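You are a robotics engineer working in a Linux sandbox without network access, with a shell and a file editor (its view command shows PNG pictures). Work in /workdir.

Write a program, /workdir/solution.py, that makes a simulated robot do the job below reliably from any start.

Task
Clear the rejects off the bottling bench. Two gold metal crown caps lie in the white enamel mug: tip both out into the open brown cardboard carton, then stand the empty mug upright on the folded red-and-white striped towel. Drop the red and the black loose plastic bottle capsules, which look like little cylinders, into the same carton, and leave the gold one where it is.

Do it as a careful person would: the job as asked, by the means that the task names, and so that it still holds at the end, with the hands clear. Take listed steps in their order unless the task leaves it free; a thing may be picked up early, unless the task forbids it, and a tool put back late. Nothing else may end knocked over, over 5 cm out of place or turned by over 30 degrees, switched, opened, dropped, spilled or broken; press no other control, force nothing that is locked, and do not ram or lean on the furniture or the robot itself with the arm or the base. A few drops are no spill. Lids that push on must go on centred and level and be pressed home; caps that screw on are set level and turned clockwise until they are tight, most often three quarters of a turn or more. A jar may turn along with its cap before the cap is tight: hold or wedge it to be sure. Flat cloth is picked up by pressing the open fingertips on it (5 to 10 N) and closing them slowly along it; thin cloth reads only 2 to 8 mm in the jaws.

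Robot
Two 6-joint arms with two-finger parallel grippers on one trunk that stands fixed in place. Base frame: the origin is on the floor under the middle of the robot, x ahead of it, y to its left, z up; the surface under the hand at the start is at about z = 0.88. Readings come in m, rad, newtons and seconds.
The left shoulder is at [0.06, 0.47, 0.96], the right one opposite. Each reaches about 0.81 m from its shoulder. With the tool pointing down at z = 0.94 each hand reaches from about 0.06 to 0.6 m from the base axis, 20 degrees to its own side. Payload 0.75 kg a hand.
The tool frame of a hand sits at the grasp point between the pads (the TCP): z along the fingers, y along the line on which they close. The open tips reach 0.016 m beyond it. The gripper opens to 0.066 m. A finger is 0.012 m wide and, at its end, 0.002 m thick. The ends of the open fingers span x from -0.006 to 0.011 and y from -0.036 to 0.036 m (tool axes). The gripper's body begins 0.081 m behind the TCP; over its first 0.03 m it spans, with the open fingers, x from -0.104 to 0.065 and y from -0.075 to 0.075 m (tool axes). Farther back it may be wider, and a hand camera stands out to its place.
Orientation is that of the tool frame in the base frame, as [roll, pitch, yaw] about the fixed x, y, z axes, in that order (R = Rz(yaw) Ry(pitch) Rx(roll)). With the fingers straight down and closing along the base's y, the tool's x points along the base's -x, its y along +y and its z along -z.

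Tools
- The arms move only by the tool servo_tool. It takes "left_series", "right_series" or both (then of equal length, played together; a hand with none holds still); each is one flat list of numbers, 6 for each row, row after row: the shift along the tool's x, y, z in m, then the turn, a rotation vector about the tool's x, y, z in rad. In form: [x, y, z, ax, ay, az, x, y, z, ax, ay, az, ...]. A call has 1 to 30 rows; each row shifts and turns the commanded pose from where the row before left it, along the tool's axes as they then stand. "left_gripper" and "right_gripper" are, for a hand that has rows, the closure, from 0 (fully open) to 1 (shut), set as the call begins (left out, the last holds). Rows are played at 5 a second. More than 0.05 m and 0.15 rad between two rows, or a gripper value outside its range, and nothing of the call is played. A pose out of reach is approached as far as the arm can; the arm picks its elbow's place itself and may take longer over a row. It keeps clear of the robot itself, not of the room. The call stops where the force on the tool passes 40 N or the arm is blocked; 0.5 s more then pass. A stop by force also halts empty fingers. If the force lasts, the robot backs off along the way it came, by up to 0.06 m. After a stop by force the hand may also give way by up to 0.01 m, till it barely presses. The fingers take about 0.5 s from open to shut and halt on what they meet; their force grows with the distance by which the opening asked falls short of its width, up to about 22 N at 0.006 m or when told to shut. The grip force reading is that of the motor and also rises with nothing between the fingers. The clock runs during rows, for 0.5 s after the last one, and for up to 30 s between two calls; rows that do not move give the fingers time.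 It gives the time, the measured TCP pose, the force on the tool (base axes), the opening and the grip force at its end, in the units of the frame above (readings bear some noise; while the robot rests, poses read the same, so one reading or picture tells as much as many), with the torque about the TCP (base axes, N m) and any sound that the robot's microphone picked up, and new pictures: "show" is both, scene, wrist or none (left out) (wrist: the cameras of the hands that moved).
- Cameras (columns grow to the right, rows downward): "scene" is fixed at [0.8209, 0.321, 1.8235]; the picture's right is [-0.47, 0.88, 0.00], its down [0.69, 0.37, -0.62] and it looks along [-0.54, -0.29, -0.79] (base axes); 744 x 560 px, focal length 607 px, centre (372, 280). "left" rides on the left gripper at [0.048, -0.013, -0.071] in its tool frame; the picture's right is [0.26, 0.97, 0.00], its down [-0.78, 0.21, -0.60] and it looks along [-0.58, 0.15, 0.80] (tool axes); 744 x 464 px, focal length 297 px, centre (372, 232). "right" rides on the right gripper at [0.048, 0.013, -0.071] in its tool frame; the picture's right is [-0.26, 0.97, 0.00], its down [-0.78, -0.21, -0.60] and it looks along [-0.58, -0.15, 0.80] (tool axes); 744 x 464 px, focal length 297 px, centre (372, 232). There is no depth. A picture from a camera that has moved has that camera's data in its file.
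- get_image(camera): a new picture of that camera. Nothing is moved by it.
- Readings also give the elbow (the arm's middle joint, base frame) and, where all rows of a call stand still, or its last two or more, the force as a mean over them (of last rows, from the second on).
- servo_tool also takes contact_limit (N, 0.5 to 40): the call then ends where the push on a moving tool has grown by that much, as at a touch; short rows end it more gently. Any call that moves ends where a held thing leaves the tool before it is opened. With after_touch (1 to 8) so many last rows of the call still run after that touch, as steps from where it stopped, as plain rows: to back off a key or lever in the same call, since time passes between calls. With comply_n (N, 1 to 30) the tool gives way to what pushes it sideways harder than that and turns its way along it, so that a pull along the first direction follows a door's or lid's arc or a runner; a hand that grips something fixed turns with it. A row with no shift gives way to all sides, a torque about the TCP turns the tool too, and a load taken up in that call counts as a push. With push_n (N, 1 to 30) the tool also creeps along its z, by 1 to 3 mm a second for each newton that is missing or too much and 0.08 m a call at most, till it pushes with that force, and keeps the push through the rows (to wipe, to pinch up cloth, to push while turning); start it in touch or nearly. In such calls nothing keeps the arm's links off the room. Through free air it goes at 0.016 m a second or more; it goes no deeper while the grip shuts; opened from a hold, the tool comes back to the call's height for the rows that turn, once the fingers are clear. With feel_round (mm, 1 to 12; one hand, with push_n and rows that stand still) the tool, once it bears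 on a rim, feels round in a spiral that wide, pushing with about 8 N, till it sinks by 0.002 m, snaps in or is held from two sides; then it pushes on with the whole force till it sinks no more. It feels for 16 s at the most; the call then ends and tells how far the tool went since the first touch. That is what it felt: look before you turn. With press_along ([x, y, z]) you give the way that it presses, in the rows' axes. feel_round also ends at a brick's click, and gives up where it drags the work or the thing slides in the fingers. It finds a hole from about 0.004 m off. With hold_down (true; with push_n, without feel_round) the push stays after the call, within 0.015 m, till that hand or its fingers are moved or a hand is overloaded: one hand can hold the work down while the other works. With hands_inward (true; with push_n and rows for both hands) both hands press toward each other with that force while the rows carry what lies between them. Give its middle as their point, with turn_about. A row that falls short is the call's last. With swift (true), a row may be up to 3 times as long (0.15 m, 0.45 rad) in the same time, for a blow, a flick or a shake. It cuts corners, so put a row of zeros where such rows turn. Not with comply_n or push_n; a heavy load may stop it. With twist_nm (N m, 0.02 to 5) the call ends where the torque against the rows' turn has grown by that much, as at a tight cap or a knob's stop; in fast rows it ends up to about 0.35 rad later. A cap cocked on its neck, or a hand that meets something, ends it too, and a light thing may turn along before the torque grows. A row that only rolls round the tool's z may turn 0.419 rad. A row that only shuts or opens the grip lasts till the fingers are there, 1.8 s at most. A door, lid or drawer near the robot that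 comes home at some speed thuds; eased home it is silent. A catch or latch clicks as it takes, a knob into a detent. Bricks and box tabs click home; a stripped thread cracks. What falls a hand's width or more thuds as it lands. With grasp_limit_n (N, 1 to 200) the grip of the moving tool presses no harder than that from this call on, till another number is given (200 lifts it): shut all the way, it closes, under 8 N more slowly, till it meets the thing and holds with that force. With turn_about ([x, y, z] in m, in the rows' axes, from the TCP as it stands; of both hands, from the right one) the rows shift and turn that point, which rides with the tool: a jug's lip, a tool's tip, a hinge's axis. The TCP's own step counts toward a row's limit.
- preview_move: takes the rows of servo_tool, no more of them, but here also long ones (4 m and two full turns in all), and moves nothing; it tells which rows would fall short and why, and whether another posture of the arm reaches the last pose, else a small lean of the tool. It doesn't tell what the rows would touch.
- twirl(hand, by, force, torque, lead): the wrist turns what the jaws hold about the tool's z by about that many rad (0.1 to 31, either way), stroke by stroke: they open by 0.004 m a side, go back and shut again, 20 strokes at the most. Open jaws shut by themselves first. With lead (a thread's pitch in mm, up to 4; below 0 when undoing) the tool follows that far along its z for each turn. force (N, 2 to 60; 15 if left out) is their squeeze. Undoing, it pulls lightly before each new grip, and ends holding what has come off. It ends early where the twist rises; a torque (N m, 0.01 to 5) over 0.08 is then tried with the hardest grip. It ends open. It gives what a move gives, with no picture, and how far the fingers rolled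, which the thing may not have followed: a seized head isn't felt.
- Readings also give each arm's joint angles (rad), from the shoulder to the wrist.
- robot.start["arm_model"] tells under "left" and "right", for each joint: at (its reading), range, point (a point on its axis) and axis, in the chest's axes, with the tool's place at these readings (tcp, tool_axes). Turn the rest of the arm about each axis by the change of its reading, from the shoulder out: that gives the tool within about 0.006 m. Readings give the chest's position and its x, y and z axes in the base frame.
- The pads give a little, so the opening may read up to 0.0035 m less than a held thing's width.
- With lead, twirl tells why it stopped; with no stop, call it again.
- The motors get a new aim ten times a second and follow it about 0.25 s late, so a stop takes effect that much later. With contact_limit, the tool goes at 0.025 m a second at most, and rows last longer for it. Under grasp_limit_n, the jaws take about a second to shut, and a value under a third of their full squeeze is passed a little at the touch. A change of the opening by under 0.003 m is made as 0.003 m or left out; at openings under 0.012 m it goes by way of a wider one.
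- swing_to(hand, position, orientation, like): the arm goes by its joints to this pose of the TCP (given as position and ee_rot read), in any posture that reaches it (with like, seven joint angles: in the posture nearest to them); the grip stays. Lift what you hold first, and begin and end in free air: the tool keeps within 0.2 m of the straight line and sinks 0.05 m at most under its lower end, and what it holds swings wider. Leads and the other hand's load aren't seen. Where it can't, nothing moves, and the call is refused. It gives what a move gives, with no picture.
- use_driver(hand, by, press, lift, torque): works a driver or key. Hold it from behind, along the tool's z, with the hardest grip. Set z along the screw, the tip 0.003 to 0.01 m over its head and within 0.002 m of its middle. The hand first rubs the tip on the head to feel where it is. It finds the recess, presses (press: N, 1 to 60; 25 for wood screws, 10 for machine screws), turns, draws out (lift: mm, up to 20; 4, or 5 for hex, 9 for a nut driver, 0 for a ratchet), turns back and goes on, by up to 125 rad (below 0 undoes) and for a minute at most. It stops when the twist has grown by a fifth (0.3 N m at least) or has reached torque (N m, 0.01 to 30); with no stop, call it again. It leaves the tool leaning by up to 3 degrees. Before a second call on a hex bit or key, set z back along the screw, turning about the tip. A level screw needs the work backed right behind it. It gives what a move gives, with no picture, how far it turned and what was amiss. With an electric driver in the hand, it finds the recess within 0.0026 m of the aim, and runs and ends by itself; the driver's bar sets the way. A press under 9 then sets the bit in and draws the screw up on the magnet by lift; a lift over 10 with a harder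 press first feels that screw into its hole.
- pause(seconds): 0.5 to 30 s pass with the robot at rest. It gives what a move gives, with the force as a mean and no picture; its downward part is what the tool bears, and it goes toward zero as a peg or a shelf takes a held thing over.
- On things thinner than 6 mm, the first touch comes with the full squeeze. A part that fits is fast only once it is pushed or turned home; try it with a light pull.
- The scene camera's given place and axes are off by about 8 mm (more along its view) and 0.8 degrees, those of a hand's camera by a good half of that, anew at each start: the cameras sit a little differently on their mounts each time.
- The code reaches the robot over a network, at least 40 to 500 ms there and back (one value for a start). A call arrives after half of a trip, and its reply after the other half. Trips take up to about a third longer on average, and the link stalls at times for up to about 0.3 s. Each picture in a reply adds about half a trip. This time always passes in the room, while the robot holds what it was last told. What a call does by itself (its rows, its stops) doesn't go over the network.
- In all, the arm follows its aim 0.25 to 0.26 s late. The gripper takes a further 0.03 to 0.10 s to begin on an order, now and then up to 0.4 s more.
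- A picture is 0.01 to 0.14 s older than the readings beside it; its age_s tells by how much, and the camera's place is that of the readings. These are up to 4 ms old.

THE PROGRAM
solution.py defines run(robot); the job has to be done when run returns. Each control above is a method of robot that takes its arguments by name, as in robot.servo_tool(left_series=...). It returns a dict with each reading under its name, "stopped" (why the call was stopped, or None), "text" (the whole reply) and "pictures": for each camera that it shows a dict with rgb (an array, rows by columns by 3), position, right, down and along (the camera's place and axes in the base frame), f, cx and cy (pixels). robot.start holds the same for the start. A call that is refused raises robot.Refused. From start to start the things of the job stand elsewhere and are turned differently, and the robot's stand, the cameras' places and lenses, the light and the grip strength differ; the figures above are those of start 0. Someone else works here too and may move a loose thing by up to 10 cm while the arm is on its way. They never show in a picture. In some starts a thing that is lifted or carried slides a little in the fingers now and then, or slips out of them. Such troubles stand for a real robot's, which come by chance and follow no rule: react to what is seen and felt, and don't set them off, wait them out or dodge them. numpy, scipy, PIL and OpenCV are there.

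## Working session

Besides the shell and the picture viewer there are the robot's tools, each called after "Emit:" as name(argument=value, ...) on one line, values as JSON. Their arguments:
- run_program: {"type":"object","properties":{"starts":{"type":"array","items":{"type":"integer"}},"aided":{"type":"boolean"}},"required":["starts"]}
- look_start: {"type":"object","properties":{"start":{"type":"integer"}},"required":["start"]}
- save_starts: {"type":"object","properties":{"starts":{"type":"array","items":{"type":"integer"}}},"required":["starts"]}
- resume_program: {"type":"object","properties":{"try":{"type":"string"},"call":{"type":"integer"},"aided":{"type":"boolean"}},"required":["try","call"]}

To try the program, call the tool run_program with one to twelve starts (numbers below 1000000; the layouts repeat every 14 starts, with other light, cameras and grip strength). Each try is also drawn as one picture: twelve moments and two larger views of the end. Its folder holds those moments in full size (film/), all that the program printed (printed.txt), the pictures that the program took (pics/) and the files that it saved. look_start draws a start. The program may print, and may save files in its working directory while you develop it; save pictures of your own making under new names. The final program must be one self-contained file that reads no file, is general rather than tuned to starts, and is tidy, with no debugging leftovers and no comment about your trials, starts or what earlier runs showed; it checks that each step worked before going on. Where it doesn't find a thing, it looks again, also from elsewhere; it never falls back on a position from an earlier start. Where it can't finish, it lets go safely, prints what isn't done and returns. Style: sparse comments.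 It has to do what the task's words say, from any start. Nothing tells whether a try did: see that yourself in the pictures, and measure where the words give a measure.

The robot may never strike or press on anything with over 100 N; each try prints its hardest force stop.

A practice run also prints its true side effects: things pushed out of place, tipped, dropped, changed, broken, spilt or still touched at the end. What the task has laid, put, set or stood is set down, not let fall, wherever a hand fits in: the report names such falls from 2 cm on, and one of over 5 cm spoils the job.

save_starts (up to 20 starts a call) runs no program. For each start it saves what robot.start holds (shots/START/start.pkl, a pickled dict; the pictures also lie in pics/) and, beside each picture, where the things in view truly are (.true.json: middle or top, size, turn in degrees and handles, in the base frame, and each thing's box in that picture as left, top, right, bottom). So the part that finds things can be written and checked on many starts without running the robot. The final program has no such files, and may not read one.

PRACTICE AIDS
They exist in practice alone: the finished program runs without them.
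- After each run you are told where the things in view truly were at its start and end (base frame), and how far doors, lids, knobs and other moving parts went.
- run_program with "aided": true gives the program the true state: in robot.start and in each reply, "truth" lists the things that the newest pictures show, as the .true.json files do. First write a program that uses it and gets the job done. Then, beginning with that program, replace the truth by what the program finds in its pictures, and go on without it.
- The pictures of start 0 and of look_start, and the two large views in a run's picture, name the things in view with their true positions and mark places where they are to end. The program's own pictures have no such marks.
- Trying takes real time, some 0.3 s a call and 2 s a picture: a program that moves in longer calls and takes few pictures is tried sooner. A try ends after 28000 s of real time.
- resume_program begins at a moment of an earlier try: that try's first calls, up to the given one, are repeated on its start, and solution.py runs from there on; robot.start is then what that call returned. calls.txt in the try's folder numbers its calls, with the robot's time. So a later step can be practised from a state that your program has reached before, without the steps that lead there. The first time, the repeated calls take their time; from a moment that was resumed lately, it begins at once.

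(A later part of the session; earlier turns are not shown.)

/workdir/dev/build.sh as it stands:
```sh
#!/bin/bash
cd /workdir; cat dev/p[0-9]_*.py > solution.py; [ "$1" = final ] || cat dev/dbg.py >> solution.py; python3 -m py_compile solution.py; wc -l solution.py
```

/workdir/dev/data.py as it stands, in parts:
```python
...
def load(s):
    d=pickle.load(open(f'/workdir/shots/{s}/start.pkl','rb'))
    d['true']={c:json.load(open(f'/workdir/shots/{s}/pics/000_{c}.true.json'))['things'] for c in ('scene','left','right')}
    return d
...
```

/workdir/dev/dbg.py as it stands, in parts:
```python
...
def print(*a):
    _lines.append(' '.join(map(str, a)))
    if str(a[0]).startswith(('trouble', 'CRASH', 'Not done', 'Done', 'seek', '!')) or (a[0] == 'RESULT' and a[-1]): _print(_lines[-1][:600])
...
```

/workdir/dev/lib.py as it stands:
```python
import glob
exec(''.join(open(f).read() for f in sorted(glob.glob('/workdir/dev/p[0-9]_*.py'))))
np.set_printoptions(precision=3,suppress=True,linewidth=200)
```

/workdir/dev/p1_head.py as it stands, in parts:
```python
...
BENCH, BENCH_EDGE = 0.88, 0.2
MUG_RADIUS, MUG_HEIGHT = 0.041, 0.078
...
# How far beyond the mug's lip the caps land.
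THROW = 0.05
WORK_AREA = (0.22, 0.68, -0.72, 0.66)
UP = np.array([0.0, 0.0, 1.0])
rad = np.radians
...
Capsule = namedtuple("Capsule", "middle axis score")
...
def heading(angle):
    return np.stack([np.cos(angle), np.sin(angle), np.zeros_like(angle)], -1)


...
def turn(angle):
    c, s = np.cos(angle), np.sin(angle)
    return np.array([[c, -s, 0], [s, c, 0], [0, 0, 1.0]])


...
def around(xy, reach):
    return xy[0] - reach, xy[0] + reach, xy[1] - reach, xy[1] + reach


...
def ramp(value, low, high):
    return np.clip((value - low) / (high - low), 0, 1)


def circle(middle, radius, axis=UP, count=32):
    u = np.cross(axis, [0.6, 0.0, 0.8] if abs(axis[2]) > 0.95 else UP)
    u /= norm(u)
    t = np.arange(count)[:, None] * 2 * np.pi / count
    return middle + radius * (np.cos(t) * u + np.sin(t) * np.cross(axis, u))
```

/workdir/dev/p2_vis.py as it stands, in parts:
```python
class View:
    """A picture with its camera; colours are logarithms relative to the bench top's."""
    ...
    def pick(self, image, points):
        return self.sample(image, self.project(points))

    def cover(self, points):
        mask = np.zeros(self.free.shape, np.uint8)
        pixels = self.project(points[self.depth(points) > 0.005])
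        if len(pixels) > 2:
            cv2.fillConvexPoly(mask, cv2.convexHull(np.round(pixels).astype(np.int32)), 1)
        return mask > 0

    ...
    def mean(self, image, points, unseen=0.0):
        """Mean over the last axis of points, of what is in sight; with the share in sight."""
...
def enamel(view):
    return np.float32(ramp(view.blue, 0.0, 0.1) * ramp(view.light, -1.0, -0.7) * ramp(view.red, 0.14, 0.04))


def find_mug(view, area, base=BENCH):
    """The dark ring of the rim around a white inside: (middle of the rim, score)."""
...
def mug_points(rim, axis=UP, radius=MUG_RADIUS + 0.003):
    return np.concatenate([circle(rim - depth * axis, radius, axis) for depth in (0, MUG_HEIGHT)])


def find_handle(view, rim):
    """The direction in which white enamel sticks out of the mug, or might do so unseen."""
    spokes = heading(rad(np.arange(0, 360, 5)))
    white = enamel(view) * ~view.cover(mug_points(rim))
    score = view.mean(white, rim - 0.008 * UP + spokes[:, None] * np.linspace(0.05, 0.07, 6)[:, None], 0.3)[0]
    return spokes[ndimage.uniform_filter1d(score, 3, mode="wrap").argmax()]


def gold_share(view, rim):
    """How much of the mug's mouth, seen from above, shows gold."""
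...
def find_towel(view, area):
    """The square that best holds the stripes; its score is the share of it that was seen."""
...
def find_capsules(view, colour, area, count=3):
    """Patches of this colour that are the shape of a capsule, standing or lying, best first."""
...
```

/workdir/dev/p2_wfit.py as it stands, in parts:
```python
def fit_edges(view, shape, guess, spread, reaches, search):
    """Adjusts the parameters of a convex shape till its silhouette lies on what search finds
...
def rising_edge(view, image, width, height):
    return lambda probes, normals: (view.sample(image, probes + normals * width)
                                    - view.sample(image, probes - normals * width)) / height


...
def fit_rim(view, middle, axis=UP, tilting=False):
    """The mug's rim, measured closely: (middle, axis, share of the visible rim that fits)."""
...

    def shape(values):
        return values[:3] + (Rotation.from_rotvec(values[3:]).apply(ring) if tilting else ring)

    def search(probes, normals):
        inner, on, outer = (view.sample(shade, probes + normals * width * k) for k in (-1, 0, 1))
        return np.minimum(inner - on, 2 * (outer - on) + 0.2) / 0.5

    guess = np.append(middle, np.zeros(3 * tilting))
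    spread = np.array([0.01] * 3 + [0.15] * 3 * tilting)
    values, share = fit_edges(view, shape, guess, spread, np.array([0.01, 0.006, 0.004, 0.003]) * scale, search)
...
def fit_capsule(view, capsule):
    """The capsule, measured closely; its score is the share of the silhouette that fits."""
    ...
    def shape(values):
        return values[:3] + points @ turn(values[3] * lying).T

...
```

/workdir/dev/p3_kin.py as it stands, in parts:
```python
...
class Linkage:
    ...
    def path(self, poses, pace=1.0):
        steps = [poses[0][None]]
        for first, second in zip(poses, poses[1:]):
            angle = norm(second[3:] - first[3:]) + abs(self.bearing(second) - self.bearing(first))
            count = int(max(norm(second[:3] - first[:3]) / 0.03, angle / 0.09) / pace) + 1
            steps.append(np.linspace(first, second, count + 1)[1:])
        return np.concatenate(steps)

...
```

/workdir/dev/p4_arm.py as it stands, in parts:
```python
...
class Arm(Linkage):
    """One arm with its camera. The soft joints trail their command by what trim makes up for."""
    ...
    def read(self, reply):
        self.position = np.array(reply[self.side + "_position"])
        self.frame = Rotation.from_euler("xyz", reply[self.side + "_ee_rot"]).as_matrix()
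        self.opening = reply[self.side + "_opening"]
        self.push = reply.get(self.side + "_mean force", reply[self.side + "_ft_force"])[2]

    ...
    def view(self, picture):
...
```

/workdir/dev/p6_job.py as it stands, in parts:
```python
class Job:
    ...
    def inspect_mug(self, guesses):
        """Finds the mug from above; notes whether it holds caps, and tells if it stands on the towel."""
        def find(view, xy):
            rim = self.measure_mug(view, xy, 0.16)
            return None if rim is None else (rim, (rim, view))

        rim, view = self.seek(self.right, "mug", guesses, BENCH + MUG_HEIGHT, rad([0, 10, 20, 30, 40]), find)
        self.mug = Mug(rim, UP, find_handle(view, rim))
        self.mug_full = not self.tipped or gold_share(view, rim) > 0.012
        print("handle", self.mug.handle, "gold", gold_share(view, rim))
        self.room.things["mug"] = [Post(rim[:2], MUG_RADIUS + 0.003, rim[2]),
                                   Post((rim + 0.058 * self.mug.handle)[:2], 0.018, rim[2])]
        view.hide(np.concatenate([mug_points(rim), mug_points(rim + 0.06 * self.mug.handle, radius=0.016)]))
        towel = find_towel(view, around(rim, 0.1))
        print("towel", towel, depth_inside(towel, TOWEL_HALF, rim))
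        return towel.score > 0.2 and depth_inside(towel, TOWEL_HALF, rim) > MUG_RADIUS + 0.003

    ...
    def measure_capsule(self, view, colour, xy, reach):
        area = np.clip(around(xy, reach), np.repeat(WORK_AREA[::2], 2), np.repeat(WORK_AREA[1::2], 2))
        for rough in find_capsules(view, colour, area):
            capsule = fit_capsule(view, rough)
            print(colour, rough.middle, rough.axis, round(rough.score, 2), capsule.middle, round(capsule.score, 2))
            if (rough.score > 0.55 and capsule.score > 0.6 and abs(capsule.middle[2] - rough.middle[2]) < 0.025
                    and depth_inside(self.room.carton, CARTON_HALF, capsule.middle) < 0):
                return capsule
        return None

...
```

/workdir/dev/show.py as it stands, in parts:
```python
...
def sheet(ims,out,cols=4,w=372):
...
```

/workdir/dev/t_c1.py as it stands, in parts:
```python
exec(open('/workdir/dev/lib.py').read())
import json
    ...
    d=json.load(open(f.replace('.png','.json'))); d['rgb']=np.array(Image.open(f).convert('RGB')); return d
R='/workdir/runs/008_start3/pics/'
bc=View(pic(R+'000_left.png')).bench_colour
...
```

View /tmp/a.png

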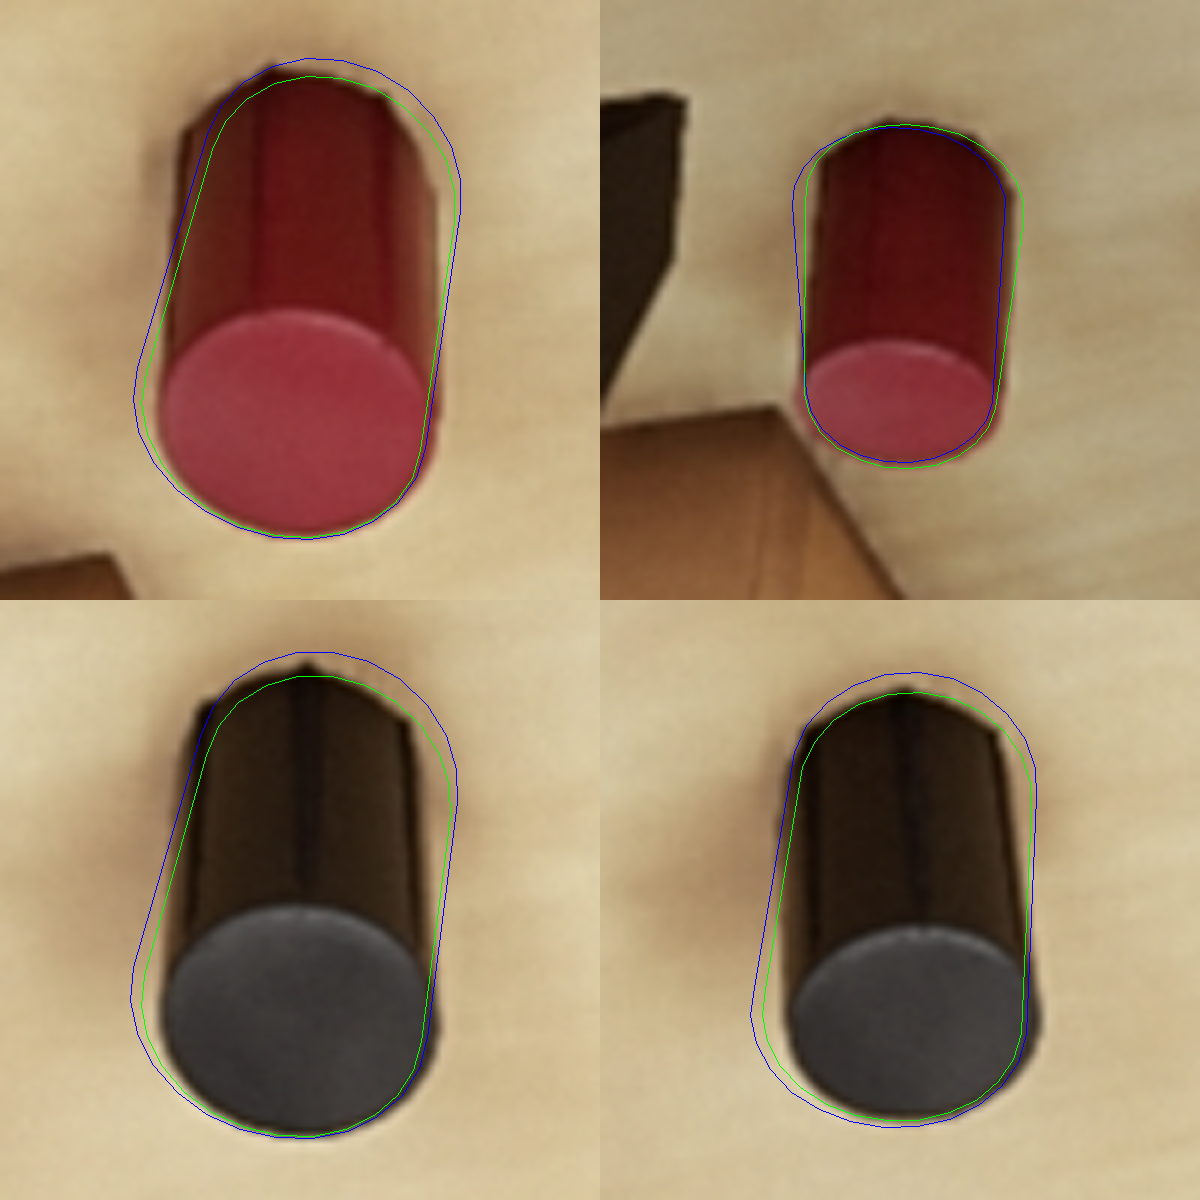

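```bash
cd /workdir && grep -n "^mug\|^handle\|^towel" runs/008_start3/printed.txt | cut -c1-170 | head -20; cat > dev/t_c2.py <<'E'
exec(open('/workdir/dev/lib.py').read())
import json
from PIL import Image
def pic(f):
    d=json.load(open(f.replace('.png','.json'))); d['rgb']=np.array(Image.open(f).convert('RGB')); return d
out=[]
for R,ns in (('/workdir/runs/008_start3/pics/',(6,60)),):
  bc=View(pic(R+'000_right.png')).bench_colour; print(bc)
  for n in ns:
    p=pic(R+f'{n:03d}_right.png'); v=View(p,bc)
    rim,s=find_mug(v,around(v.origin[:2],0.2),BENCH+0.008); rim,_,sh=fit_rim(v,rim); print(rim,s,sh,find_handle(v,rim))
    e=enamel(v)
    out.append(np.hstack([p['rgb'][...,::-1],np.uint8(255*np.dstack([e,ramp(v.blue,-0.1,0.3),ramp(v.red,-0.2,0.2)]))]))
    t=find_towel(v,around(rim,0.1)); print(t)
cv2.imwrite('/tmp/a.png',np.vstack(out))
E
python3 dev/t_c2.py
```

```text
10:mug [ 0.403 -0.186  0.968] 0.78 0.73 [ 0.344 -0.208  1.194]
11:handle [-0.985  0.174  0.   ] gold 0.08643744030563515
12:towel Box(xy=array([ 0.403, -0.186]), yaw=0.0, score=0.0) 0.079
18:mug [ 0.404 -0.174  0.965] 0.82 0.82 [ 0.342 -0.164  1.08 ]
27:mug [ 0.404 -0.169  0.962] 0.76 [ 0.343 -0.156  1.014]
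56:towel Box(xy=array([ 0.344, -0.464]), yaw=np.float64(0.6806784082777885), score=0.5919619798660278) Box(xy=array([ 0.351, -0.46 ]), yaw=np.float64(0.7330382858376184),
70:mug [ 0.35  -0.467  0.984] 0.83 0.86 [ 0.291 -0.451  1.184]
71:handle [-0.643 -0.766  0.   ] gold 0.0
72:towel Box(xy=array([ 0.338, -0.479]), yaw=np.float64(0.7853981633974483), score=0.1800774335861206) 0.06157864376269068
76:mug [ 0.358 -0.46   0.981] 0.88 0.88 [ 0.292 -0.439  1.091]
84:mug [ 0.36  -0.455  0.981] 0.75 [ 0.299 -0.436  1.03 ]
96:towel Box(xy=array([ 0.347, -0.464]), yaw=np.float64(0.7330382858376184), score=0.3109070658683777) Box(xy=array([ 0.351, -0.46 ]), yaw=np.float64(0.7330382858376184),
112:mug [ 0.348 -0.462  0.984] 0.86 0.87 [ 0.296 -0.449  1.19 ]
113:handle [-0.906 -0.423  0.   ] gold 0.0
114:towel Box(xy=array([ 0.337, -0.48 ]), yaw=np.float64(0.7853981633974483), score=0.14756999909877777) 0.05857864376269073
118:mug [ 0.355 -0.455  0.981] 0.9 0.86 [ 0.292 -0.435  1.095]
128:mug [ 0.358 -0.449  0.981] 0.73 [ 0.297 -0.43   1.033]
144:towel Box(xy=array([ 0.348, -0.462]), yaw=np.float64(0.7330382858376184), score=0.3861629366874695) Box(xy=array([ 0.351, -0.46 ]), yaw=np.float64(0.7330382858376184)
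158:mug [ 0.342 -0.466  0.984] 0.79 0.86 [ 0.291 -0.449  1.186]
159:handle [-1.  0.  0.] gold 0.0
[223.614 181.555 130.161]
[ 0.398 -0.187  0.973] 0.8007137179374695 0.7212963740030924 [-0.985  0.174  0.   ]
Box(xy=array([ 0.398, -0.187]), yaw=0.0, score=0.0)
[ 0.353 -0.461  0.986] 0.5860148072242737 0.7785081227620443 [-0.574 -0.819  0.   ]
Box(xy=array([ 0.259, -0.451]), yaw=np.float64(1.3089969389957472), score=0.13178351521492004)
```

View /tmp/a.png

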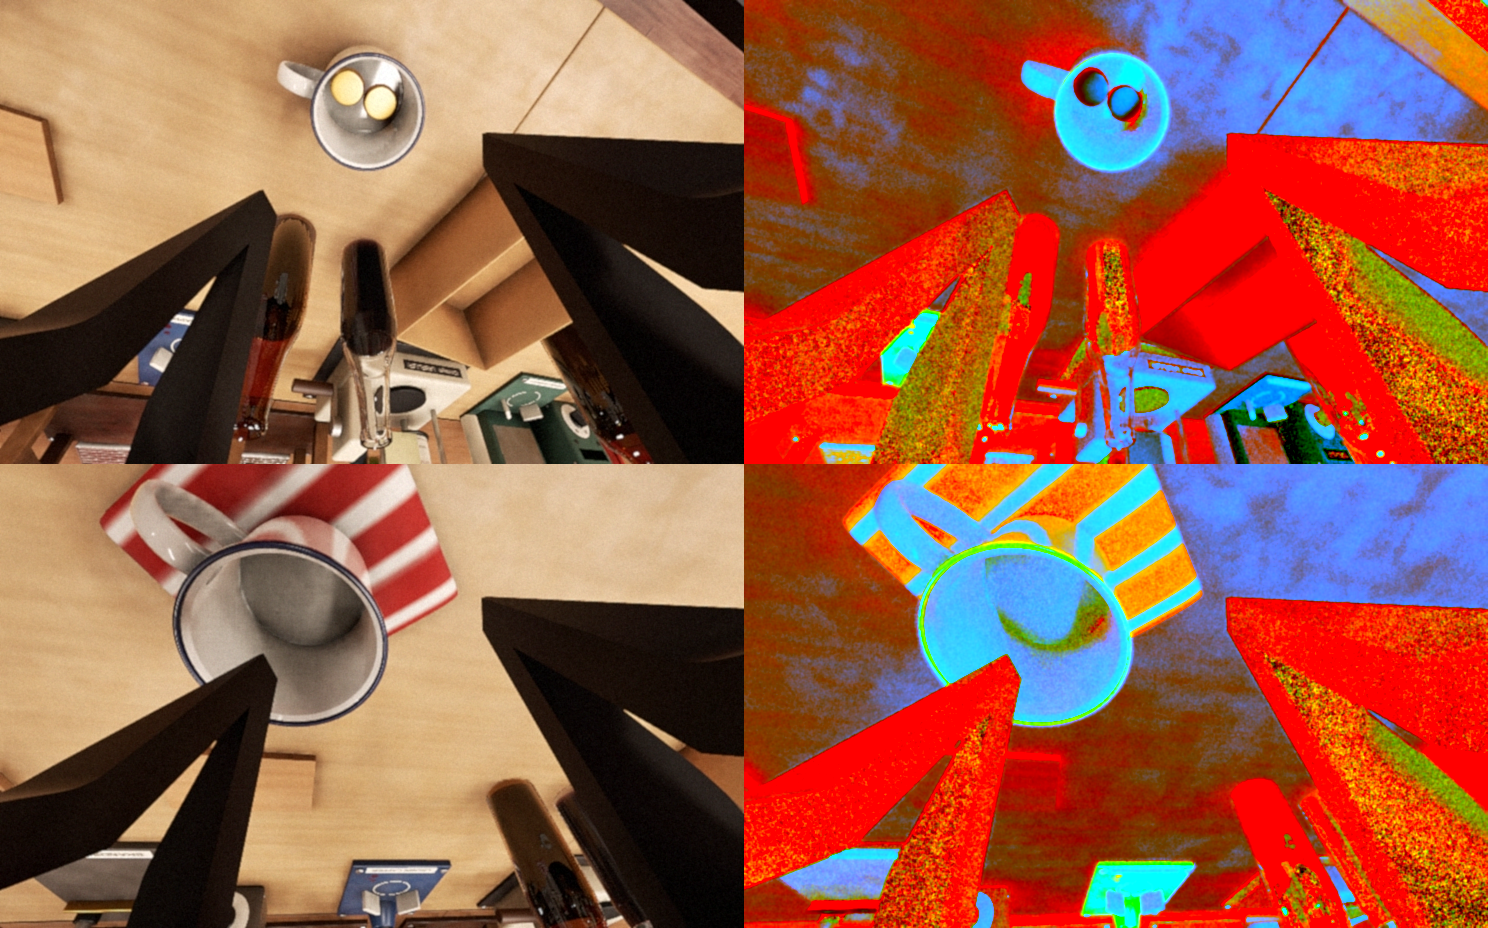

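```bash
cd /workdir && python3 - <<'E'
import re
def sub(f,a,b):
    s=open(f).read(); assert s.count(a)==1,(f,a,s.count(a)); open(f,'w').write(s.replace(a,b))
sub('dev/p2_vis.py','''    spokes = heading(rad(np.arange(0, 360, 5)))
    white = enamel(view) * ~view.cover(mug_points(rim))
    score = view.mean(white, rim - 0.008 * UP + spokes[:, None] * np.linspace(0.05, 0.07, 6)[:, None], 0.3)[0]
    return spokes[ndimage.uniform_filter1d(score, 3, mode="wrap").argmax()]
''','''    spokes = heading(rad(np.arange(0, 360, 5)))
    wall = np.median(view.pick(view.blue, circle(rim, MUG_RADIUS - 0.006)))
    white = np.float32(enamel(view) * ramp(view.blue, 0.4 * wall, 0.8 * wall) * ~view.cover(mug_points(rim)))
    score = view.mean(white, rim - 0.008 * UP + spokes[:, None] * np.linspace(0.05, 0.07, 6)[:, None], 0.3)[0]
    score -= 0.4 * (np.roll(score, 5) + np.roll(score, -5))
    return spokes[ndimage.uniform_filter1d(score, 3, mode="wrap").argmax()]
''')
sub('dev/p2_wfit.py','''    def shape(values):
        return values[:3] + points @ turn(values[3] * lying).T

    search = rising_edge(view, np.exp(view.light), max(0.0008 * scale, 1.2), 0.15)
    values, share = fit_edges(view, shape, np.append(capsule.middle, 0), np.array([0.01, 0.01, 0.01, 0.3]),
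                              np.array([0.008, 0.005, 0.003, 0.002]) * scale, search)
    return Capsule(values[:3], turn(values[3] * lying) @ capsule.axis, share)
''','''    def shape(values):
        return values[:3] + Rotation.from_rotvec(values[3:]).apply(points)

    search = rising_edge(view, np.exp(view.light), max(0.0008 * scale, 1.2), 0.15)
    spread = np.array([0.01, 0.01, 0.01, 0.07, 0.07, 0.3 if lying else 0.01])
    values, share = fit_edges(view, shape, np.pad(capsule.middle, (0, 3)), spread,
                              np.array([0.008, 0.005, 0.003, 0.002]) * scale, search)
    return Capsule(values[:3], turn(values[5]) @ capsule.axis, share)
''')
sub('dev/p6_job.py','towel.score > 0.2 and depth','towel.score > 0.06 and depth')
sub('dev/p6_job.py','''        for rough in find_capsules(view, colour, area):
            capsule = fit_capsule(view, rough)
''','''        for rough in find_capsules(view, colour, area):
            if rough.score < 0.4:
                break
            capsule = fit_capsule(view, rough)
''')
sub('dev/p1_head.py','THROW = 0.05','THROW = 0.035')
E
python3 dev/t_c1.py; python3 dev/t_c2.py; dev/build.sh
```

```text
277 Capsule(middle=array([0.364, 0.227, 0.905]), axis=array([0., 0., 1.]), score=np.float64(0.8819277667999268)) Capsule(middle=array([0.366, 0.224, 0.901]), axis=array([0., 0., 1.]), score=1.0)
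279 Capsule(middle=array([0.368, 0.217, 0.897]), axis=array([-0.866,  0.5  ,  0.   ]), score=np.float64(0.8781331181526184)) Capsule(middle=array([0.368, 0.218, 0.897]), axis=array([-0.85 ,  0.527,  0.   ]), score=0.9926544825236002)
358 Capsule(middle=array([0.398, 0.308, 0.905]), axis=array([0., 0., 1.]), score=np.float64(0.8446112656593323)) Capsule(middle=array([0.407, 0.304, 0.893]), axis=array([0., 0., 1.]), score=1.0)
364 Capsule(middle=array([0.392, 0.308, 0.905]), axis=array([0., 0., 1.]), score=np.float64(0.8344590449333191)) Capsule(middle=array([0.404, 0.305, 0.891]), axis=array([0., 0., 1.]), score=1.0)
[223.614 181.555 130.161]
[ 0.398 -0.187  0.973] 0.8007137179374695 0.7212963740030924 [-0. -1.  0.]
Box(xy=array([ 0.398, -0.187]), yaw=0.0, score=0.0)
[ 0.353 -0.461  0.986] 0.5860148072242737 0.7785081227620443 [-0.574 -0.819  0.   ]
Box(xy=array([ 0.259, -0.451]), yaw=np.float64(1.3089969389957472), score=0.13178351521492004)
1230 solution.py
```

Emit:
run_program(starts=[100,101,102,103,104,105,106], aided=true)

```text
start 100: the program ran to its end; ended at 140 s after 84 calls; force stops 0; side effects: none; picture: runs/009_start100/film.png
truly, at the start (base frame, m): enamel mug middle [0.383, -0.165, 0.92], turned -90.0 degrees; empty waste carton middle [0.394, 0.025, 0.935], turned 176.0 degrees; crown cap middle [0.383, -0.133, 0.887], turned -90.0 degrees; crown cap middle [0.383, -0.167, 0.887], turned -90.0 degrees; folded tea towel middle [0.39, -0.468, 0.888], turned 176.0 degrees; shrink capsule middle [0.352, 0.327, 0.905], turned 123.0 degrees; shrink capsule middle [0.417, 0.249, 0.905], turned -9.0 degrees; corked bottle middle [0.573, 0.58, 1.03], turned -90.0 degrees; shrink capsule middle [0.573, 0.42, 0.905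], turned -90.0 degrees; corked bottle middle [0.558, 0.25, 1.03], turned -90.0 degrees; wooden box lid middle [0.573, -0.5, 0.885], turned -90.0 degrees; juice bottle middle [0.573, -0.17, 0.995], turned -90.0 degrees
truly, at the end (base frame, m): enamel mug middle [0.383, -0.472, 0.937], turned -160.0 degrees; empty waste carton middle [0.394, 0.025, 0.935], turned 177.0 degrees; crown cap middle [0.3, -0.024, 0.887], turned -173.0 degrees; crown cap middle [0.385, 0.012, 0.887], turned 80.0 degrees; folded tea towel middle [0.39, -0.468, 0.888], turned 176.0 degrees; shrink capsule middle [0.434, -0.015, 0.902], turned 53.0 degrees; shrink capsule middle [0.313, 0.078, 0.902], turned 47.0 degrees; wooden box lid middle [0.573, -0.5, 0.885], turned -90.0 degrees; shrink capsule middle [0.573, 0.42, 0.905], turned -90.0 degrees; wooden box lid middle [0.563, -0.81, 0.905], turned -89.0 degrees; wooden box lid middle [0.563, -0.81, 0.895], turned -91.0 degrees
truly, parts that move: cloths drawer slides from 0 (shut) to 315 (open) mm: 0 at the start, 0 to 0 on the way, 0 at the end; stoppers drawer slides from 0 (shut) to 315 (open) mm: 0 at the start, 0 to 0 on the way, 0 at the end; ribbon drawer slides from 0 (shut) to 315 (open) mm: 0 at the start, 0 to 0 on the way, 0 at the end; sprung label roller slides from 0 (shut) to 22 (open) mm: -0 at the start, -0 to -0 on the way, -0 at the end

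start 101: the program ran to its end; ended at 161 s after 98 calls; force stops 0; side effects: none; picture: runs/009_start101/film.png
truly, at the start (base frame, m): enamel mug middle [0.4, -0.183, 0.92], turned -90.0 degrees; empty waste carton middle [0.52, 0.069, 0.935], turned 168.0 degrees; crown cap middle [0.4, -0.151, 0.887], turned -90.0 degrees; folded tea towel middle [0.346, -0.461, 0.888], turned 41.0 degrees; shrink capsule middle [0.378, 0.236, 0.905], turned -104.0 degrees; shrink capsule middle [0.41, 0.321, 0.905], turned 47.0 degrees; corked bottle middle [0.59, 0.562, 1.03], turned -90.0 degrees; shrink capsule middle [0.59, 0.402, 0.905], turned -90.0 degrees; wooden box lid middle [0.59, -0.518, 0.885], turned -90.0 degrees; corked bottle middle [0.575, 0.232, 1.03], turned -90.0 degrees; new cork middle [0.582, 0.667, 0.908], turned -34.0 degrees; new cork middle [0.582, 0.712, 0.908], turned -87.0 degrees; juice bottle middle [0.59, -0.188, 0.995], turned -90.0 degrees
truly, at the end (base frame, m): enamel mug middle [0.336, -0.469, 0.937], turned -157.0 degrees; empty waste carton middle [0.52, 0.069, 0.935], turned 168.0 degrees; folded tea towel middle [0.346, -0.461, 0.888], turned 41.0 degrees; shrink capsule middle [0.58, 0.08, 0.902], turned 69.0 degrees; shrink capsule middle [0.41, 0.321, 0.905], turned 47.0 degrees; corked bottle middle [0.59, 0.562, 1.03], turned -90.0 degrees; wooden box lid middle [0.59, -0.518, 0.885], turned -90.0 degrees; shrink capsule middle [0.59, 0.402, 0.905], turned -90.0 degrees; stoppers drawer middle [0.445, -0.69, 0.745], slid to 0.0 (shut 0.0, open 0.315); house wine bottle middle [0.58, 0.862, 1.03], turned -90.0 degrees; cork tray middle [0.61, 0.712, 0.891], turned -90.0 degrees; new cork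 middle [0.638, 0.667, 0.908], turned 125.0 degrees
truly, parts that move: corks drawer slides from 0 (shut) to 315 (open) mm: 0 at the start, 0 to 0 on the way, 0 at the end; sprung label roller slides from 0 (shut) to 22 (open) mm: -0 at the start, -0 to -0 on the way, -0 at the end; labeller roller arm turns from 0 (shut) to 52 (open) degrees: 0 at the start, 0 to 0 on the way, 0 at the end; labeller turntable turns from 0 (shut) to 360 (open) degrees: 0 at the start, 0 to 0 on the way, 0 at the end; bottle labeller crank turns from 0 (shut) to 360 (open) degrees: 0 at the start, 0 to 0 on the way, 0 at the end; stoppers drawer slides from 0 (shut) to 315 (open) mm: 0 at the start, 0 to 0 on the way, 0 at the end; ribbon drawer slides from 0 (shut) to 315 (open) mm: 0 at the start, 0 to 0 on the way, 0 at the end
trouble: the thing isn't where it was
trouble: the thing isn't where it was
trouble: the thing isn't where it was
trouble: the thing isn't where it was
trouble: the thing isn't where it was
RESULT black the thing isn't where it was

start 102: the program ran to its end; ended at 154 s after 94 calls; force stops 0; side effects: none; picture: runs/009_start102/film.png
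truly, at the start (base frame, m): enamel mug middle [0.45, -0.171, 0.92], turned -90.0 degrees; empty waste carton middle [0.365, 0.07, 0.935], turned 86.0 degrees; crown cap middle [0.45, -0.173, 0.887], turned -90.0 degrees; folded tea towel middle [0.446, -0.424, 0.888], turned -151.0 degrees; shrink capsule middle [0.387, 0.257, 0.905], turned -52.0 degrees; shrink capsule middle [0.5, 0.428, 0.905], turned 145.0 degrees; corked bottle middle [0.64, 0.574, 1.03], turned -90.0 degrees; shrink capsule middle [0.64, 0.414, 0.905], turned -90.0 degrees; corked bottle middle [0.625, 0.244, 1.03], turned -90.0 degrees; wooden box lid middle [0.64, -0.506, 0.885], turned -90.0 degrees
truly, at the end (base frame, m): enamel mug middle [0.438, -0.422, 0.937], turned -146.0 degrees; empty waste carton middle [0.365, 0.07, 0.935], turned 86.0 degrees; crown cap middle [0.359, 0.062, 0.887], turned -49.0 degrees; crown cap middle [0.343, 0.032, 0.887], turned 42.0 degrees; folded tea towel middle [0.446, -0.424, 0.888], turned -151.0 degrees; shrink capsule middle [0.322, 0.11, 0.902], turned 35.0 degrees; shrink capsule middle [0.5, 0.428, 0.905], turned 145.0 degrees; corked bottle middle [0.64, 0.574, 1.03], turned -90.0 degrees; new cork middle [0.632, 0.679, 0.908], turned -34.0 degrees; new cork middle [0.632, 0.724, 0.908], turned -87.0 degrees
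truly, parts that move: cloths drawer slides from 0 (shut) to 315 (open) mm: 0 at the start, 0 to 0 on the way, 0 at the end; ribbon drawer slides from 0 (shut) to 315 (open) mm: 0 at the start, 0 to 0 on the way, 0 at the end; sprung label roller slides from 0 (shut) to 22 (open) mm: -0 at the start, -0 to -0 on the way, -0 at the end; labeller roller arm turns from 0 (shut) to 52 (open) degrees: 0 at the start, 0 to 0 on the way, 0 at the end
trouble: the thing isn't where it was
trouble: the thing isn't where it was
trouble: the thing isn't where it was
trouble: the thing isn't where it was
trouble: the thing isn't where it was
RESULT black the thing isn't where it was

start 103: the program ran to its end; ended at 135 s after 81 calls; force stops 0; side effects: none; picture: runs/009_start103/film.png
truly, at the start (base frame, m): enamel mug middle [0.512, -0.215, 0.92], turned -90.0 degrees; empty waste carton middle [0.445, 0.067, 0.935], turned -19.0 degrees; crown cap middle [0.512, -0.183, 0.887], turned -90.0 degrees; folded tea towel middle [0.485, -0.454, 0.888], turned 95.0 degrees; shrink capsule middle [0.508, 0.335, 0.905], turned -14.0 degrees; shrink capsule middle [0.542, 0.257, 0.905], turned -162.0 degrees; corked bottle middle [0.702, 0.53, 1.03], turned -90.0 degrees
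truly, at the end (base frame, m): enamel mug middle [0.482, -0.46, 0.937], turned -149.0 degrees; empty waste carton middle [0.445, 0.067, 0.935], turned -19.0 degrees; folded tea towel middle [0.485, -0.454, 0.888], turned 95.0 degrees; shrink capsule middle [0.482, 0.035, 0.902], turned -135.0 degrees; shrink capsule middle [0.456, 0.109, 0.902], turned 151.0 degrees
truly, parts that move: cloths drawer slides from 0 (shut) to 315 (open) mm: 0 at the start, 0 to 0 on the way, 0 at the end; bottle labeller crank turns from 0 (shut) to 360 (open) degrees: 0 at the start, 0 to 0 on the way, 0 at the end; ribbon drawer slides from 0 (shut) to 315 (open) mm: 0 at the start, 0 to 0 on the way, 0 at the end; sprung label roller slides from 0 (shut) to 22 (open) mm: -0 at the start, -0 to -0 on the way, -0 at the end; labeller roller arm turns from 0 (shut) to 52 (open) degrees: 0 at the start, 0 to 0 on the way, 0 at the end; labeller turntable turns from 0 (shut) to 360 (open) degrees: 0 at the start, 0 to 0 on the way, 0 at the end

start 104: the program ran to its end; ended at 195 s after 108 calls; force stops 0; side effects: none; picture: runs/009_start104/film.png
truly, at the start (base frame, m): enamel mug middle [0.458, -0.115, 0.92], turned -90.0 degrees; empty waste carton middle [0.372, 0.158, 0.935], turned 135.0 degrees; crown cap middle [0.458, -0.083, 0.887], turned -90.0 degrees; crown cap middle [0.458, -0.117, 0.887], turned -90.0 degrees; folded tea towel middle [0.399, -0.411, 0.888], turned -44.0 degrees; shrink capsule middle [0.421, 0.415, 0.905], turned -143.0 degrees; shrink capsule middle [0.473, 0.349, 0.905], turned -104.0 degrees; corked bottle middle [0.633, 0.3, 1.03], turned -90.0 degrees; corked bottle middle [0.648, 0.63, 1.03], turned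 -90.0 degrees; shrink capsule middle [0.648, 0.47, 0.905], turned -90.0 degrees; wooden box lid middle [0.648, -0.45, 0.885], turned -90.0 degrees
truly, at the end (base frame, m): enamel mug middle [0.386, -0.403, 0.937], turned -147.0 degrees; empty waste carton middle [0.372, 0.158, 0.935], turned 135.0 degrees; crown cap middle [0.361, 0.078, 0.887], turned -129.0 degrees; crown cap middle [0.287, 0.15, 0.887], turned -69.0 degrees; folded tea towel middle [0.399, -0.411, 0.888], turned -44.0 degrees; shrink capsule middle [0.365, 0.154, 0.909], turned -149.0 degrees; shrink capsule middle [0.473, 0.349, 0.905], turned -104.0 degrees; corked bottle middle [0.648, 0.63, 1.03], turned -90.0 degrees; stoppers drawer middle [0.445, -0.59, 0.745], slid to 0.0 (shut 0.0, open 0.315)
truly, parts that move: bottle labeller crank turns from 0 (shut) to 360 (open) degrees: 0 at the start, 0 to 0 on the way, 0 at the end; sprung label roller slides from 0 (shut) to 22 (open) mm: -0 at the start, -0 to -0 on the way, -0 at the end; labeller roller arm turns from 0 (shut) to 52 (open) degrees: 0 at the start, 0 to 0 on the way, 0 at the end; stoppers drawer slides from 0 (shut) to 315 (open) mm: 0 at the start, 0 to 0 on the way, 0 at the end
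trouble: the thing isn't where it was
trouble: the thing isn't where it was
trouble: the thing isn't where it was
trouble: the thing isn't where it was
trouble: the thing isn't where it was
trouble: the thing isn't where it was
trouble: the thing isn't where it was
RESULT black the thing isn't where it was

start 105: the program ran to its end; ended at 178 s after 100 calls; force stops 0; side effects: none; picture: runs/009_start105/film.png
truly, at the start (base frame, m): enamel mug middle [0.349, -0.165, 0.92], turned -90.0 degrees; empty waste carton middle [0.329, 0.086, 0.935], turned 80.0 degrees; crown cap middle [0.349, -0.133, 0.887], turned -90.0 degrees; folded tea towel middle [0.341, -0.502, 0.888], turned -66.0 degrees; shrink capsule middle [0.338, 0.419, 0.905], turned -95.0 degrees; shrink capsule middle [0.387, 0.309, 0.905], turned 158.0 degrees; corked bottle middle [0.539, 0.58, 1.03], turned -90.0 degrees; shrink capsule middle [0.539, 0.42, 0.905], turned -90.0 degrees; corked bottle middle [0.524, 0.25, 1.03], turned -90.0 degrees; wooden box lid middle [0.539, -0.5, 0.885], turned -90.0 degrees; new cork middle [0.531, 0.685, 0.908], turned -34.0 degrees; juice bottle middle [0.539, -0.17, 0.995], turned -90.0 degrees; new cork middle [0.531, 0.73, 0.908], turned -87.0 degrees; new cork middle [0.587, 0.685, 0.908], turned 125.0 degrees
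truly, at the end (base frame, m): enamel mug middle [0.328, -0.51, 0.937], turned -177.0 degrees; empty waste carton middle [0.329, 0.086, 0.935], turned 80.0 degrees; crown cap middle [0.344, 0.069, 0.887], turned 123.0 degrees; folded tea towel middle [0.341, -0.502, 0.888], turned -66.0 degrees; shrink capsule middle [0.281, 0.12, 0.902], turned -159.0 degrees; shrink capsule middle [0.354, 0.135, 0.902], turned 128.0 degrees; corked bottle middle [0.539, 0.58, 1.03], turned -90.0 degrees; wooden box lid middle [0.539, -0.5, 0.885], turned -90.0 degrees; new cork middle [0.531, 0.73, 0.908], turned -87.0 degrees; shrink capsule middle [0.539, 0.42, 0.905], turned -90.0 degrees; new cork middle [0.531, 0.775, 0.908], turned -140.0 degrees; cork tray middle [0.559, 0.73, 0.891], turned -90.0 degrees; wooden box lid middle [0.529, -0.81, 0.905], turned -89.0 degrees; house wine bottle middle [0.529, 0.88, 1.03], turned -90.0 degrees; wooden box lid middle [0.529, -0.81, 0.895], turned -91.0 degrees; wooden box lid middle [0.529, -0.81, 0.885], turned -89.0 degrees
truly, parts that move: stoppers drawer slides from 0 (shut) to 315 (open) mm: 0 at the start, 0 to 0 on the way, 0 at the end; cloths drawer slides from 0 (shut) to 315 (open) mm: 0 at the start, 0 to 0 on the way, 0 at the end; ribbon drawer slides from 0 (shut) to 315 (open) mm: 0 at the start, 0 to 0 on the way, 0 at the end; corks drawer slides from 0 (shut) to 315 (open) mm: 0 at the start, 0 to 0 on the way, 0 at the end; sprung label roller slides from 0 (shut) to 22 (open) mm: -0 at the start, -0 to -0 on the way, -0 at the end
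trouble: the thing isn't where it was

start 106: the program ran to its end; ended at 133 s after 80 calls; force stops 0; side effects: none; picture: runs/009_start106/film.png
truly, at the start (base frame, m): enamel mug middle [0.4, -0.242, 0.92], turned -90.0 degrees; empty waste carton middle [0.361, 0.012, 0.935], turned 95.0 degrees; crown cap middle [0.4, -0.21, 0.887], turned -90.0 degrees; crown cap middle [0.4, -0.244, 0.887], turned -90.0 degrees; folded tea towel middle [0.366, -0.46, 0.888], turned 60.0 degrees; shrink capsule middle [0.445, 0.197, 0.905], turned 171.0 degrees; shrink capsule middle [0.367, 0.238, 0.905], turned 99.0 degrees; corked bottle middle [0.59, 0.503, 1.03], turned -90.0 degrees; new cork middle [0.582, 0.608, 0.908], turned -34.0 degrees; shrink capsule middle [0.59, 0.343, 0.905], turned -90.0 degrees; juice bottle middle [0.59, -0.247, 0.995], turned -90.0 degrees; wooden box lid middle [0.59, -0.577, 0.885], turned -90.0 degrees; new cork middle [0.582, 0.653, 0.908], turned -87.0 degrees; corked bottle middle [0.575, 0.173, 1.03], turned -90.0 degrees; new cork middle [0.582, 0.698, 0.908], turned -140.0 degrees; new cork middle [0.638, 0.608, 0.908], turned 125.0 degrees
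truly, at the end (base frame, m): enamel mug middle [0.362, -0.468, 0.937], turned -151.0 degrees; empty waste carton middle [0.361, 0.012, 0.935], turned 95.0 degrees; crown cap middle [0.363, 0.002, 0.887], turned -161.0 degrees; folded tea towel middle [0.366, -0.46, 0.888], turned 60.0 degrees; shrink capsule middle [0.316, -0.016, 0.902], turned 109.0 degrees; shrink capsule middle [0.352, 0.05, 0.909], turned 79.0 degrees; corked bottle middle [0.59, 0.503, 1.03], turned -90.0 degrees; wooden box lid middle [0.59, -0.577, 0.885], turned -90.0 degrees; cork tray middle [0.61, 0.653, 0.891], turned -90.0 degrees; stoppers drawer middle [0.445, -0.64, 0.745], slid to 0.0 (shut 0.0, open 0.315)
truly, parts that move: sprung label roller slides from 0 (shut) to 22 (open) mm: -0 at the start, -0 to -0 on the way, -0 at the end; labeller roller arm turns from 0 (shut) to 52 (open) degrees: 0 at the start, 0 to 0 on the way, 0 at the end; labeller turntable turns from 0 (shut) to 360 (open) degrees: 0 at the start, 0 to 0 on the way, 0 at the end; stoppers drawer slides from 0 (shut) to 315 (open) mm: 0 at the start, 0 to 0 on the way, 0 at the end
```

```bash
cd /workdir; for s in 101 102 104 105; do echo == $s; grep -v "^  #" runs/009_start$s/log.txt | sed -n '/RESULT mug/,$p' | cut -c1-130 | grep -v "^survey\|^grasp\|^bottles" | head -30; done
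```

```text
== 101
RESULT mug: None
red [0.362 0.224 0.905] [0. 0. 1.] 0.89 [0.36  0.225 0.907] 1.0
black [0.383 0.309 0.905] [0. 0. 1.] 0.85 [0.388 0.31  0.897] 1.0
red [0.348 0.242 0.905] [0. 0. 1.] 0.87 [0.361 0.247 0.893] 1.0
close in [ 0.001  0.023 -0.015] [-0.    -0.001 -0.003]
red [0.37  0.252 0.9  ] 0.84
close in [0.009 0.005 0.007] [-0.001 -0.    -0.   ]
drop [0.519 0.064 0.996 0.436 0.    0.873] [0.521 0.062 1.   ] 0.0315
RESULT red None
black [0.38  0.309 0.905] [0. 0. 1.] 0.74 [0.394 0.305 0.889] 1.0
black [0.392 0.306 0.905] [0. 0. 1.] 0.85 [0.399 0.303 0.896] 1.0
black [0.4   0.326 0.905] [0. 0. 1.] 0.41 [0.406 0.326 0.901] 1.0
close in None [ 0.    -0.     0.001]
trouble: the thing isn't where it was
black [0.397 0.307 0.905] [0. 0. 1.] 0.86 [0.403 0.304 0.898] 1.0
black [0.401 0.325 0.905] [0. 0. 1.] 0.42 [0.407 0.325 0.901] 1.0
close in None [ 0.001 -0.002 -0.001]
trouble: the thing isn't where it was
black [0.396 0.308 0.905] [0. 0. 1.] 0.84 [0.402 0.305 0.898] 1.0
close in None [ 0.    -0.003  0.   ]
trouble: the thing isn't where it was
black [0.397 0.307 0.905] [0. 0. 1.] 0.86 [0.402 0.305 0.898] 1.0
close in None [-0.001 -0.002 -0.001]
trouble: the thing isn't where it was
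black [0.396 0.308 0.905] [0. 0. 1.] 0.87 [0.402 0.305 0.897] 1.0
close in None [-0.001 -0.002 -0.   ]
trouble: the thing isn't where it was
RESULT black the thing isn't where it was
cpu 18.012349662
== 102
RESULT mug: None
red [0.385 0.247 0.905] [0. 0. 1.] 0.93 [0.385 0.247 0.907] 1.0
red [0.392 0.252 0.905] [0. 0. 1.] 0.97 [0.389 0.255 0.909] 0.85
close in [0.004 0.008 0.002] [ 0.001 -0.    -0.001]
red [0.389 0.257 0.908] 0.96
close in [ 0.     0.002 -0.   ] [-0.001 -0.    -0.001]
drop [0.349 0.073 0.997 0.436 0.    0.   ] [0.346 0.071 0.996] 0.0322
RESULT red None
black [0.505 0.419 0.905] [0. 0. 1.] 0.67 [0.499 0.42  0.91 ] 1.0
close in None [-0.002  0.002  0.   ]
trouble: the thing isn't where it was
black [0.502 0.421 0.905] [0. 0. 1.] 0.64 [0.499 0.421 0.909] 1.0
close in None [-0.001 -0.    -0.   ]
trouble: the thing isn't where it was
black [0.502 0.421 0.905] [0. 0. 1.] 0.63 [0.499 0.421 0.909] 1.0
close in None [0.001 0.001 0.001]
trouble: the thing isn't where it was
black [0.504 0.42  0.905] [0. 0. 1.] 0.65 [0.499 0.421 0.909] 1.0
close in None [-0.001 -0.002  0.002]
trouble: the thing isn't where it was
black [0.502 0.421 0.905] [0. 0. 1.] 0.62 [0.499 0.421 0.909] 1.0
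close in None [-0.001 -0.001 -0.   ]
trouble: the thing isn't where it was
RESULT black the thing isn't where it was
cpu 18.793197878
== 104
RESULT mug: None
red [0.405 0.421 0.905] [0. 0. 1.] 0.85 [0.417 0.42  0.89 ] 1.0
black [0.451 0.358 0.905] [0. 0. 1.] 0.79 [0.469 0.353 0.888] 1.0
red [0.614 0.265 0.897] [0.5   0.866 0.   ] 0.65 [0.564 0.31  0.909] 0.45
close in None [ 0.     0.001 -0.   ]
trouble: the thing isn't where it was
red [0.407 0.42  0.905] [0. 0. 1.] 0.91 [0.418 0.42  0.891] 1.0
black [0.45  0.358 0.905] [0. 0. 1.] 0.73 [0.47  0.353 0.889] 1.0
red [0.43  0.397 0.897] [-0.866  0.5    0.   ] 0.68 [0.435 0.393 0.905] 0.64
close in [ 0.017 -0.027  0.015] [-0.    -0.001 -0.   ]
trouble: the thing isn't where it was
red [0.405 0.419 0.905] [0. 0. 1.] 0.85 [0.418 0.42  0.89 ] 1.0
black [0.461 0.354 0.897] [-0.966  0.259  0.   ] 0.83 [0.472 0.352 0.887] 0.9
red [0.443 0.386 0.905] [0. 0. 1.] 0.81 [0.423 0.401 0.91 ] 0.64
close in [ 0.005 -0.019  0.02 ] [-0.     0.001  0.001]
red [0.421 0.405 0.912] 0.64
close in [-0.003  0.004  0.002] [ 0.    -0.001  0.   ]
drop [0.37  0.156 0.997 0.436 0.    0.   ] [0.374 0.157 1.008] 0.0317
RESULT red None
black [0.459 0.357 0.905] [0. 0. 1.] 0.81 [0.471 0.355 0.889] 1.0
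close in None [-0.     0.001 -0.001]
trouble: the thing isn't where it was
black [0.458 0.358 0.905] [0. 0. 1.] 0.81 [0.472 0.355 0.889] 1.0
close in None [-0.001  0.001  0.   ]
trouble: the thing isn't where it was
black [0.458 0.356 0.905] [0. 0. 1.] 0.8 [0.471 0.355 0.889] 1.0
close in None [-0.     0.    -0.001]
trouble: the thing isn't where it was
black [0.458 0.356 0.905] [0. 0. 1.] 0.81 [0.471 0.355 0.889] 1.0
close in None [-0.002 -0.002 -0.001]
== 105
RESULT mug: None
red [0.318 0.422 0.905] [0. 0. 1.] 0.91 [0.326 0.421 0.893] 1.0
red [0.326 0.42  0.905] [0. 0. 1.] 0.85 [0.34  0.419 0.898] 1.0
close in [ 0.014 -0.002  0.005] [-0.001  0.    -0.   ]
red [0.341 0.417 0.899] 0.88
close in [ 0.001 -0.002  0.001] [ 0.001 -0.     0.001]
drop [0.332 0.089 0.997 0.436 0.    0.   ] [0.333 0.088 1.001] 0.0319
RESULT red None
black [0.388 0.315 0.897] [-0.966  0.259  0.   ] 0.79 [0.394 0.315 0.893] 0.95
black [0.378 0.32  0.905] [0. 0. 1.] 0.81 [0.386 0.318 0.895] 0.99
close in None [-0.001  0.     0.   ]
trouble: the thing isn't where it was
black [0.382 0.318 0.905] [0. 0. 1.] 0.88 [0.386 0.316 0.898] 1.0
black [0.393 0.292 0.897] [-0.5    0.866  0.   ] 0.79 [0.38  0.309 0.903] 0.6
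close in [-0.006 -0.007  0.005] [-0.001  0.001  0.   ]
black [0.386 0.303 0.903] 0.87
close in [ 0.006 -0.006  0.   ] [ 0.     0.001 -0.   ]
drop [0.352 0.129 0.997 0.436 0.    0.   ] [0.35  0.13  1.004] 0.0314
RESULT black None
cpu 14.066296162
```

```bash
cd /workdir && cat > dev/runs.py <<'E'
"""Pictures of a run with the arm state at the time."""
import json,pickle,glob,os,numpy as np
from PIL import Image
def pic(f):
    d=json.load(open(f.replace('.png','.json'))); d['rgb']=np.array(Image.open(f).convert('RGB')); d['file']=f; return d
class Fake:
    def __init__(s,start): s.start=start
def shots(run,Arm,cams=('left','right')):
    """yields (call number, camera, picture, arm, truth, last reply)"""
    start,log=pickle.load(open(run+'/log.pkl','rb'))
    start['pictures']={c:pic(f'{run}/pics/000_{c}.png') for c in ('left','right','scene')}
    arms={c:Arm(Fake(start),c) for c in ('left','right')}
    files={c:sorted(glob.glob(f'{run}/pics/*_{c}.png'))[1:] for c in ('left','right','scene')}
    last=start
    for n,(name,kw,o) in enumerate(log,1):
        if name=='get_image':
            c=kw['camera']; f=files[c].pop(0)
            if c in cams: yield n,c,pic(f),arms.get(c,arms),o.get('truth'),last
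        elif 'left_position' in o:
            last=o
            for a in arms.values(): a.read(o)
E
cat > dev/t_c3.py <<'E'
exec(open('/workdir/dev/lib.py').read())
import sys; sys.path.insert(0,'/workdir/dev')
from runs import *; from show import sheet
ims=[]
for s in (101,102,104,105):
    k=0
    for n,c,p,arm,truth,last in shots(f'/workdir/runs/009_start{s}',Arm,('left',)):
        if 0.94<arm.position[2]<1.0:
            k+=1
            if k==(2 if s!=104 else 1) or (s==104 and k==4) or (s==105 and k==3): ims.append((f'{s} #{n}',p['rgb'][...,::-1]))
sheet(ims,'/tmp/a.png',2,700); print(len(ims))
E
python3 dev/t_c3.py
```

```text
4
```

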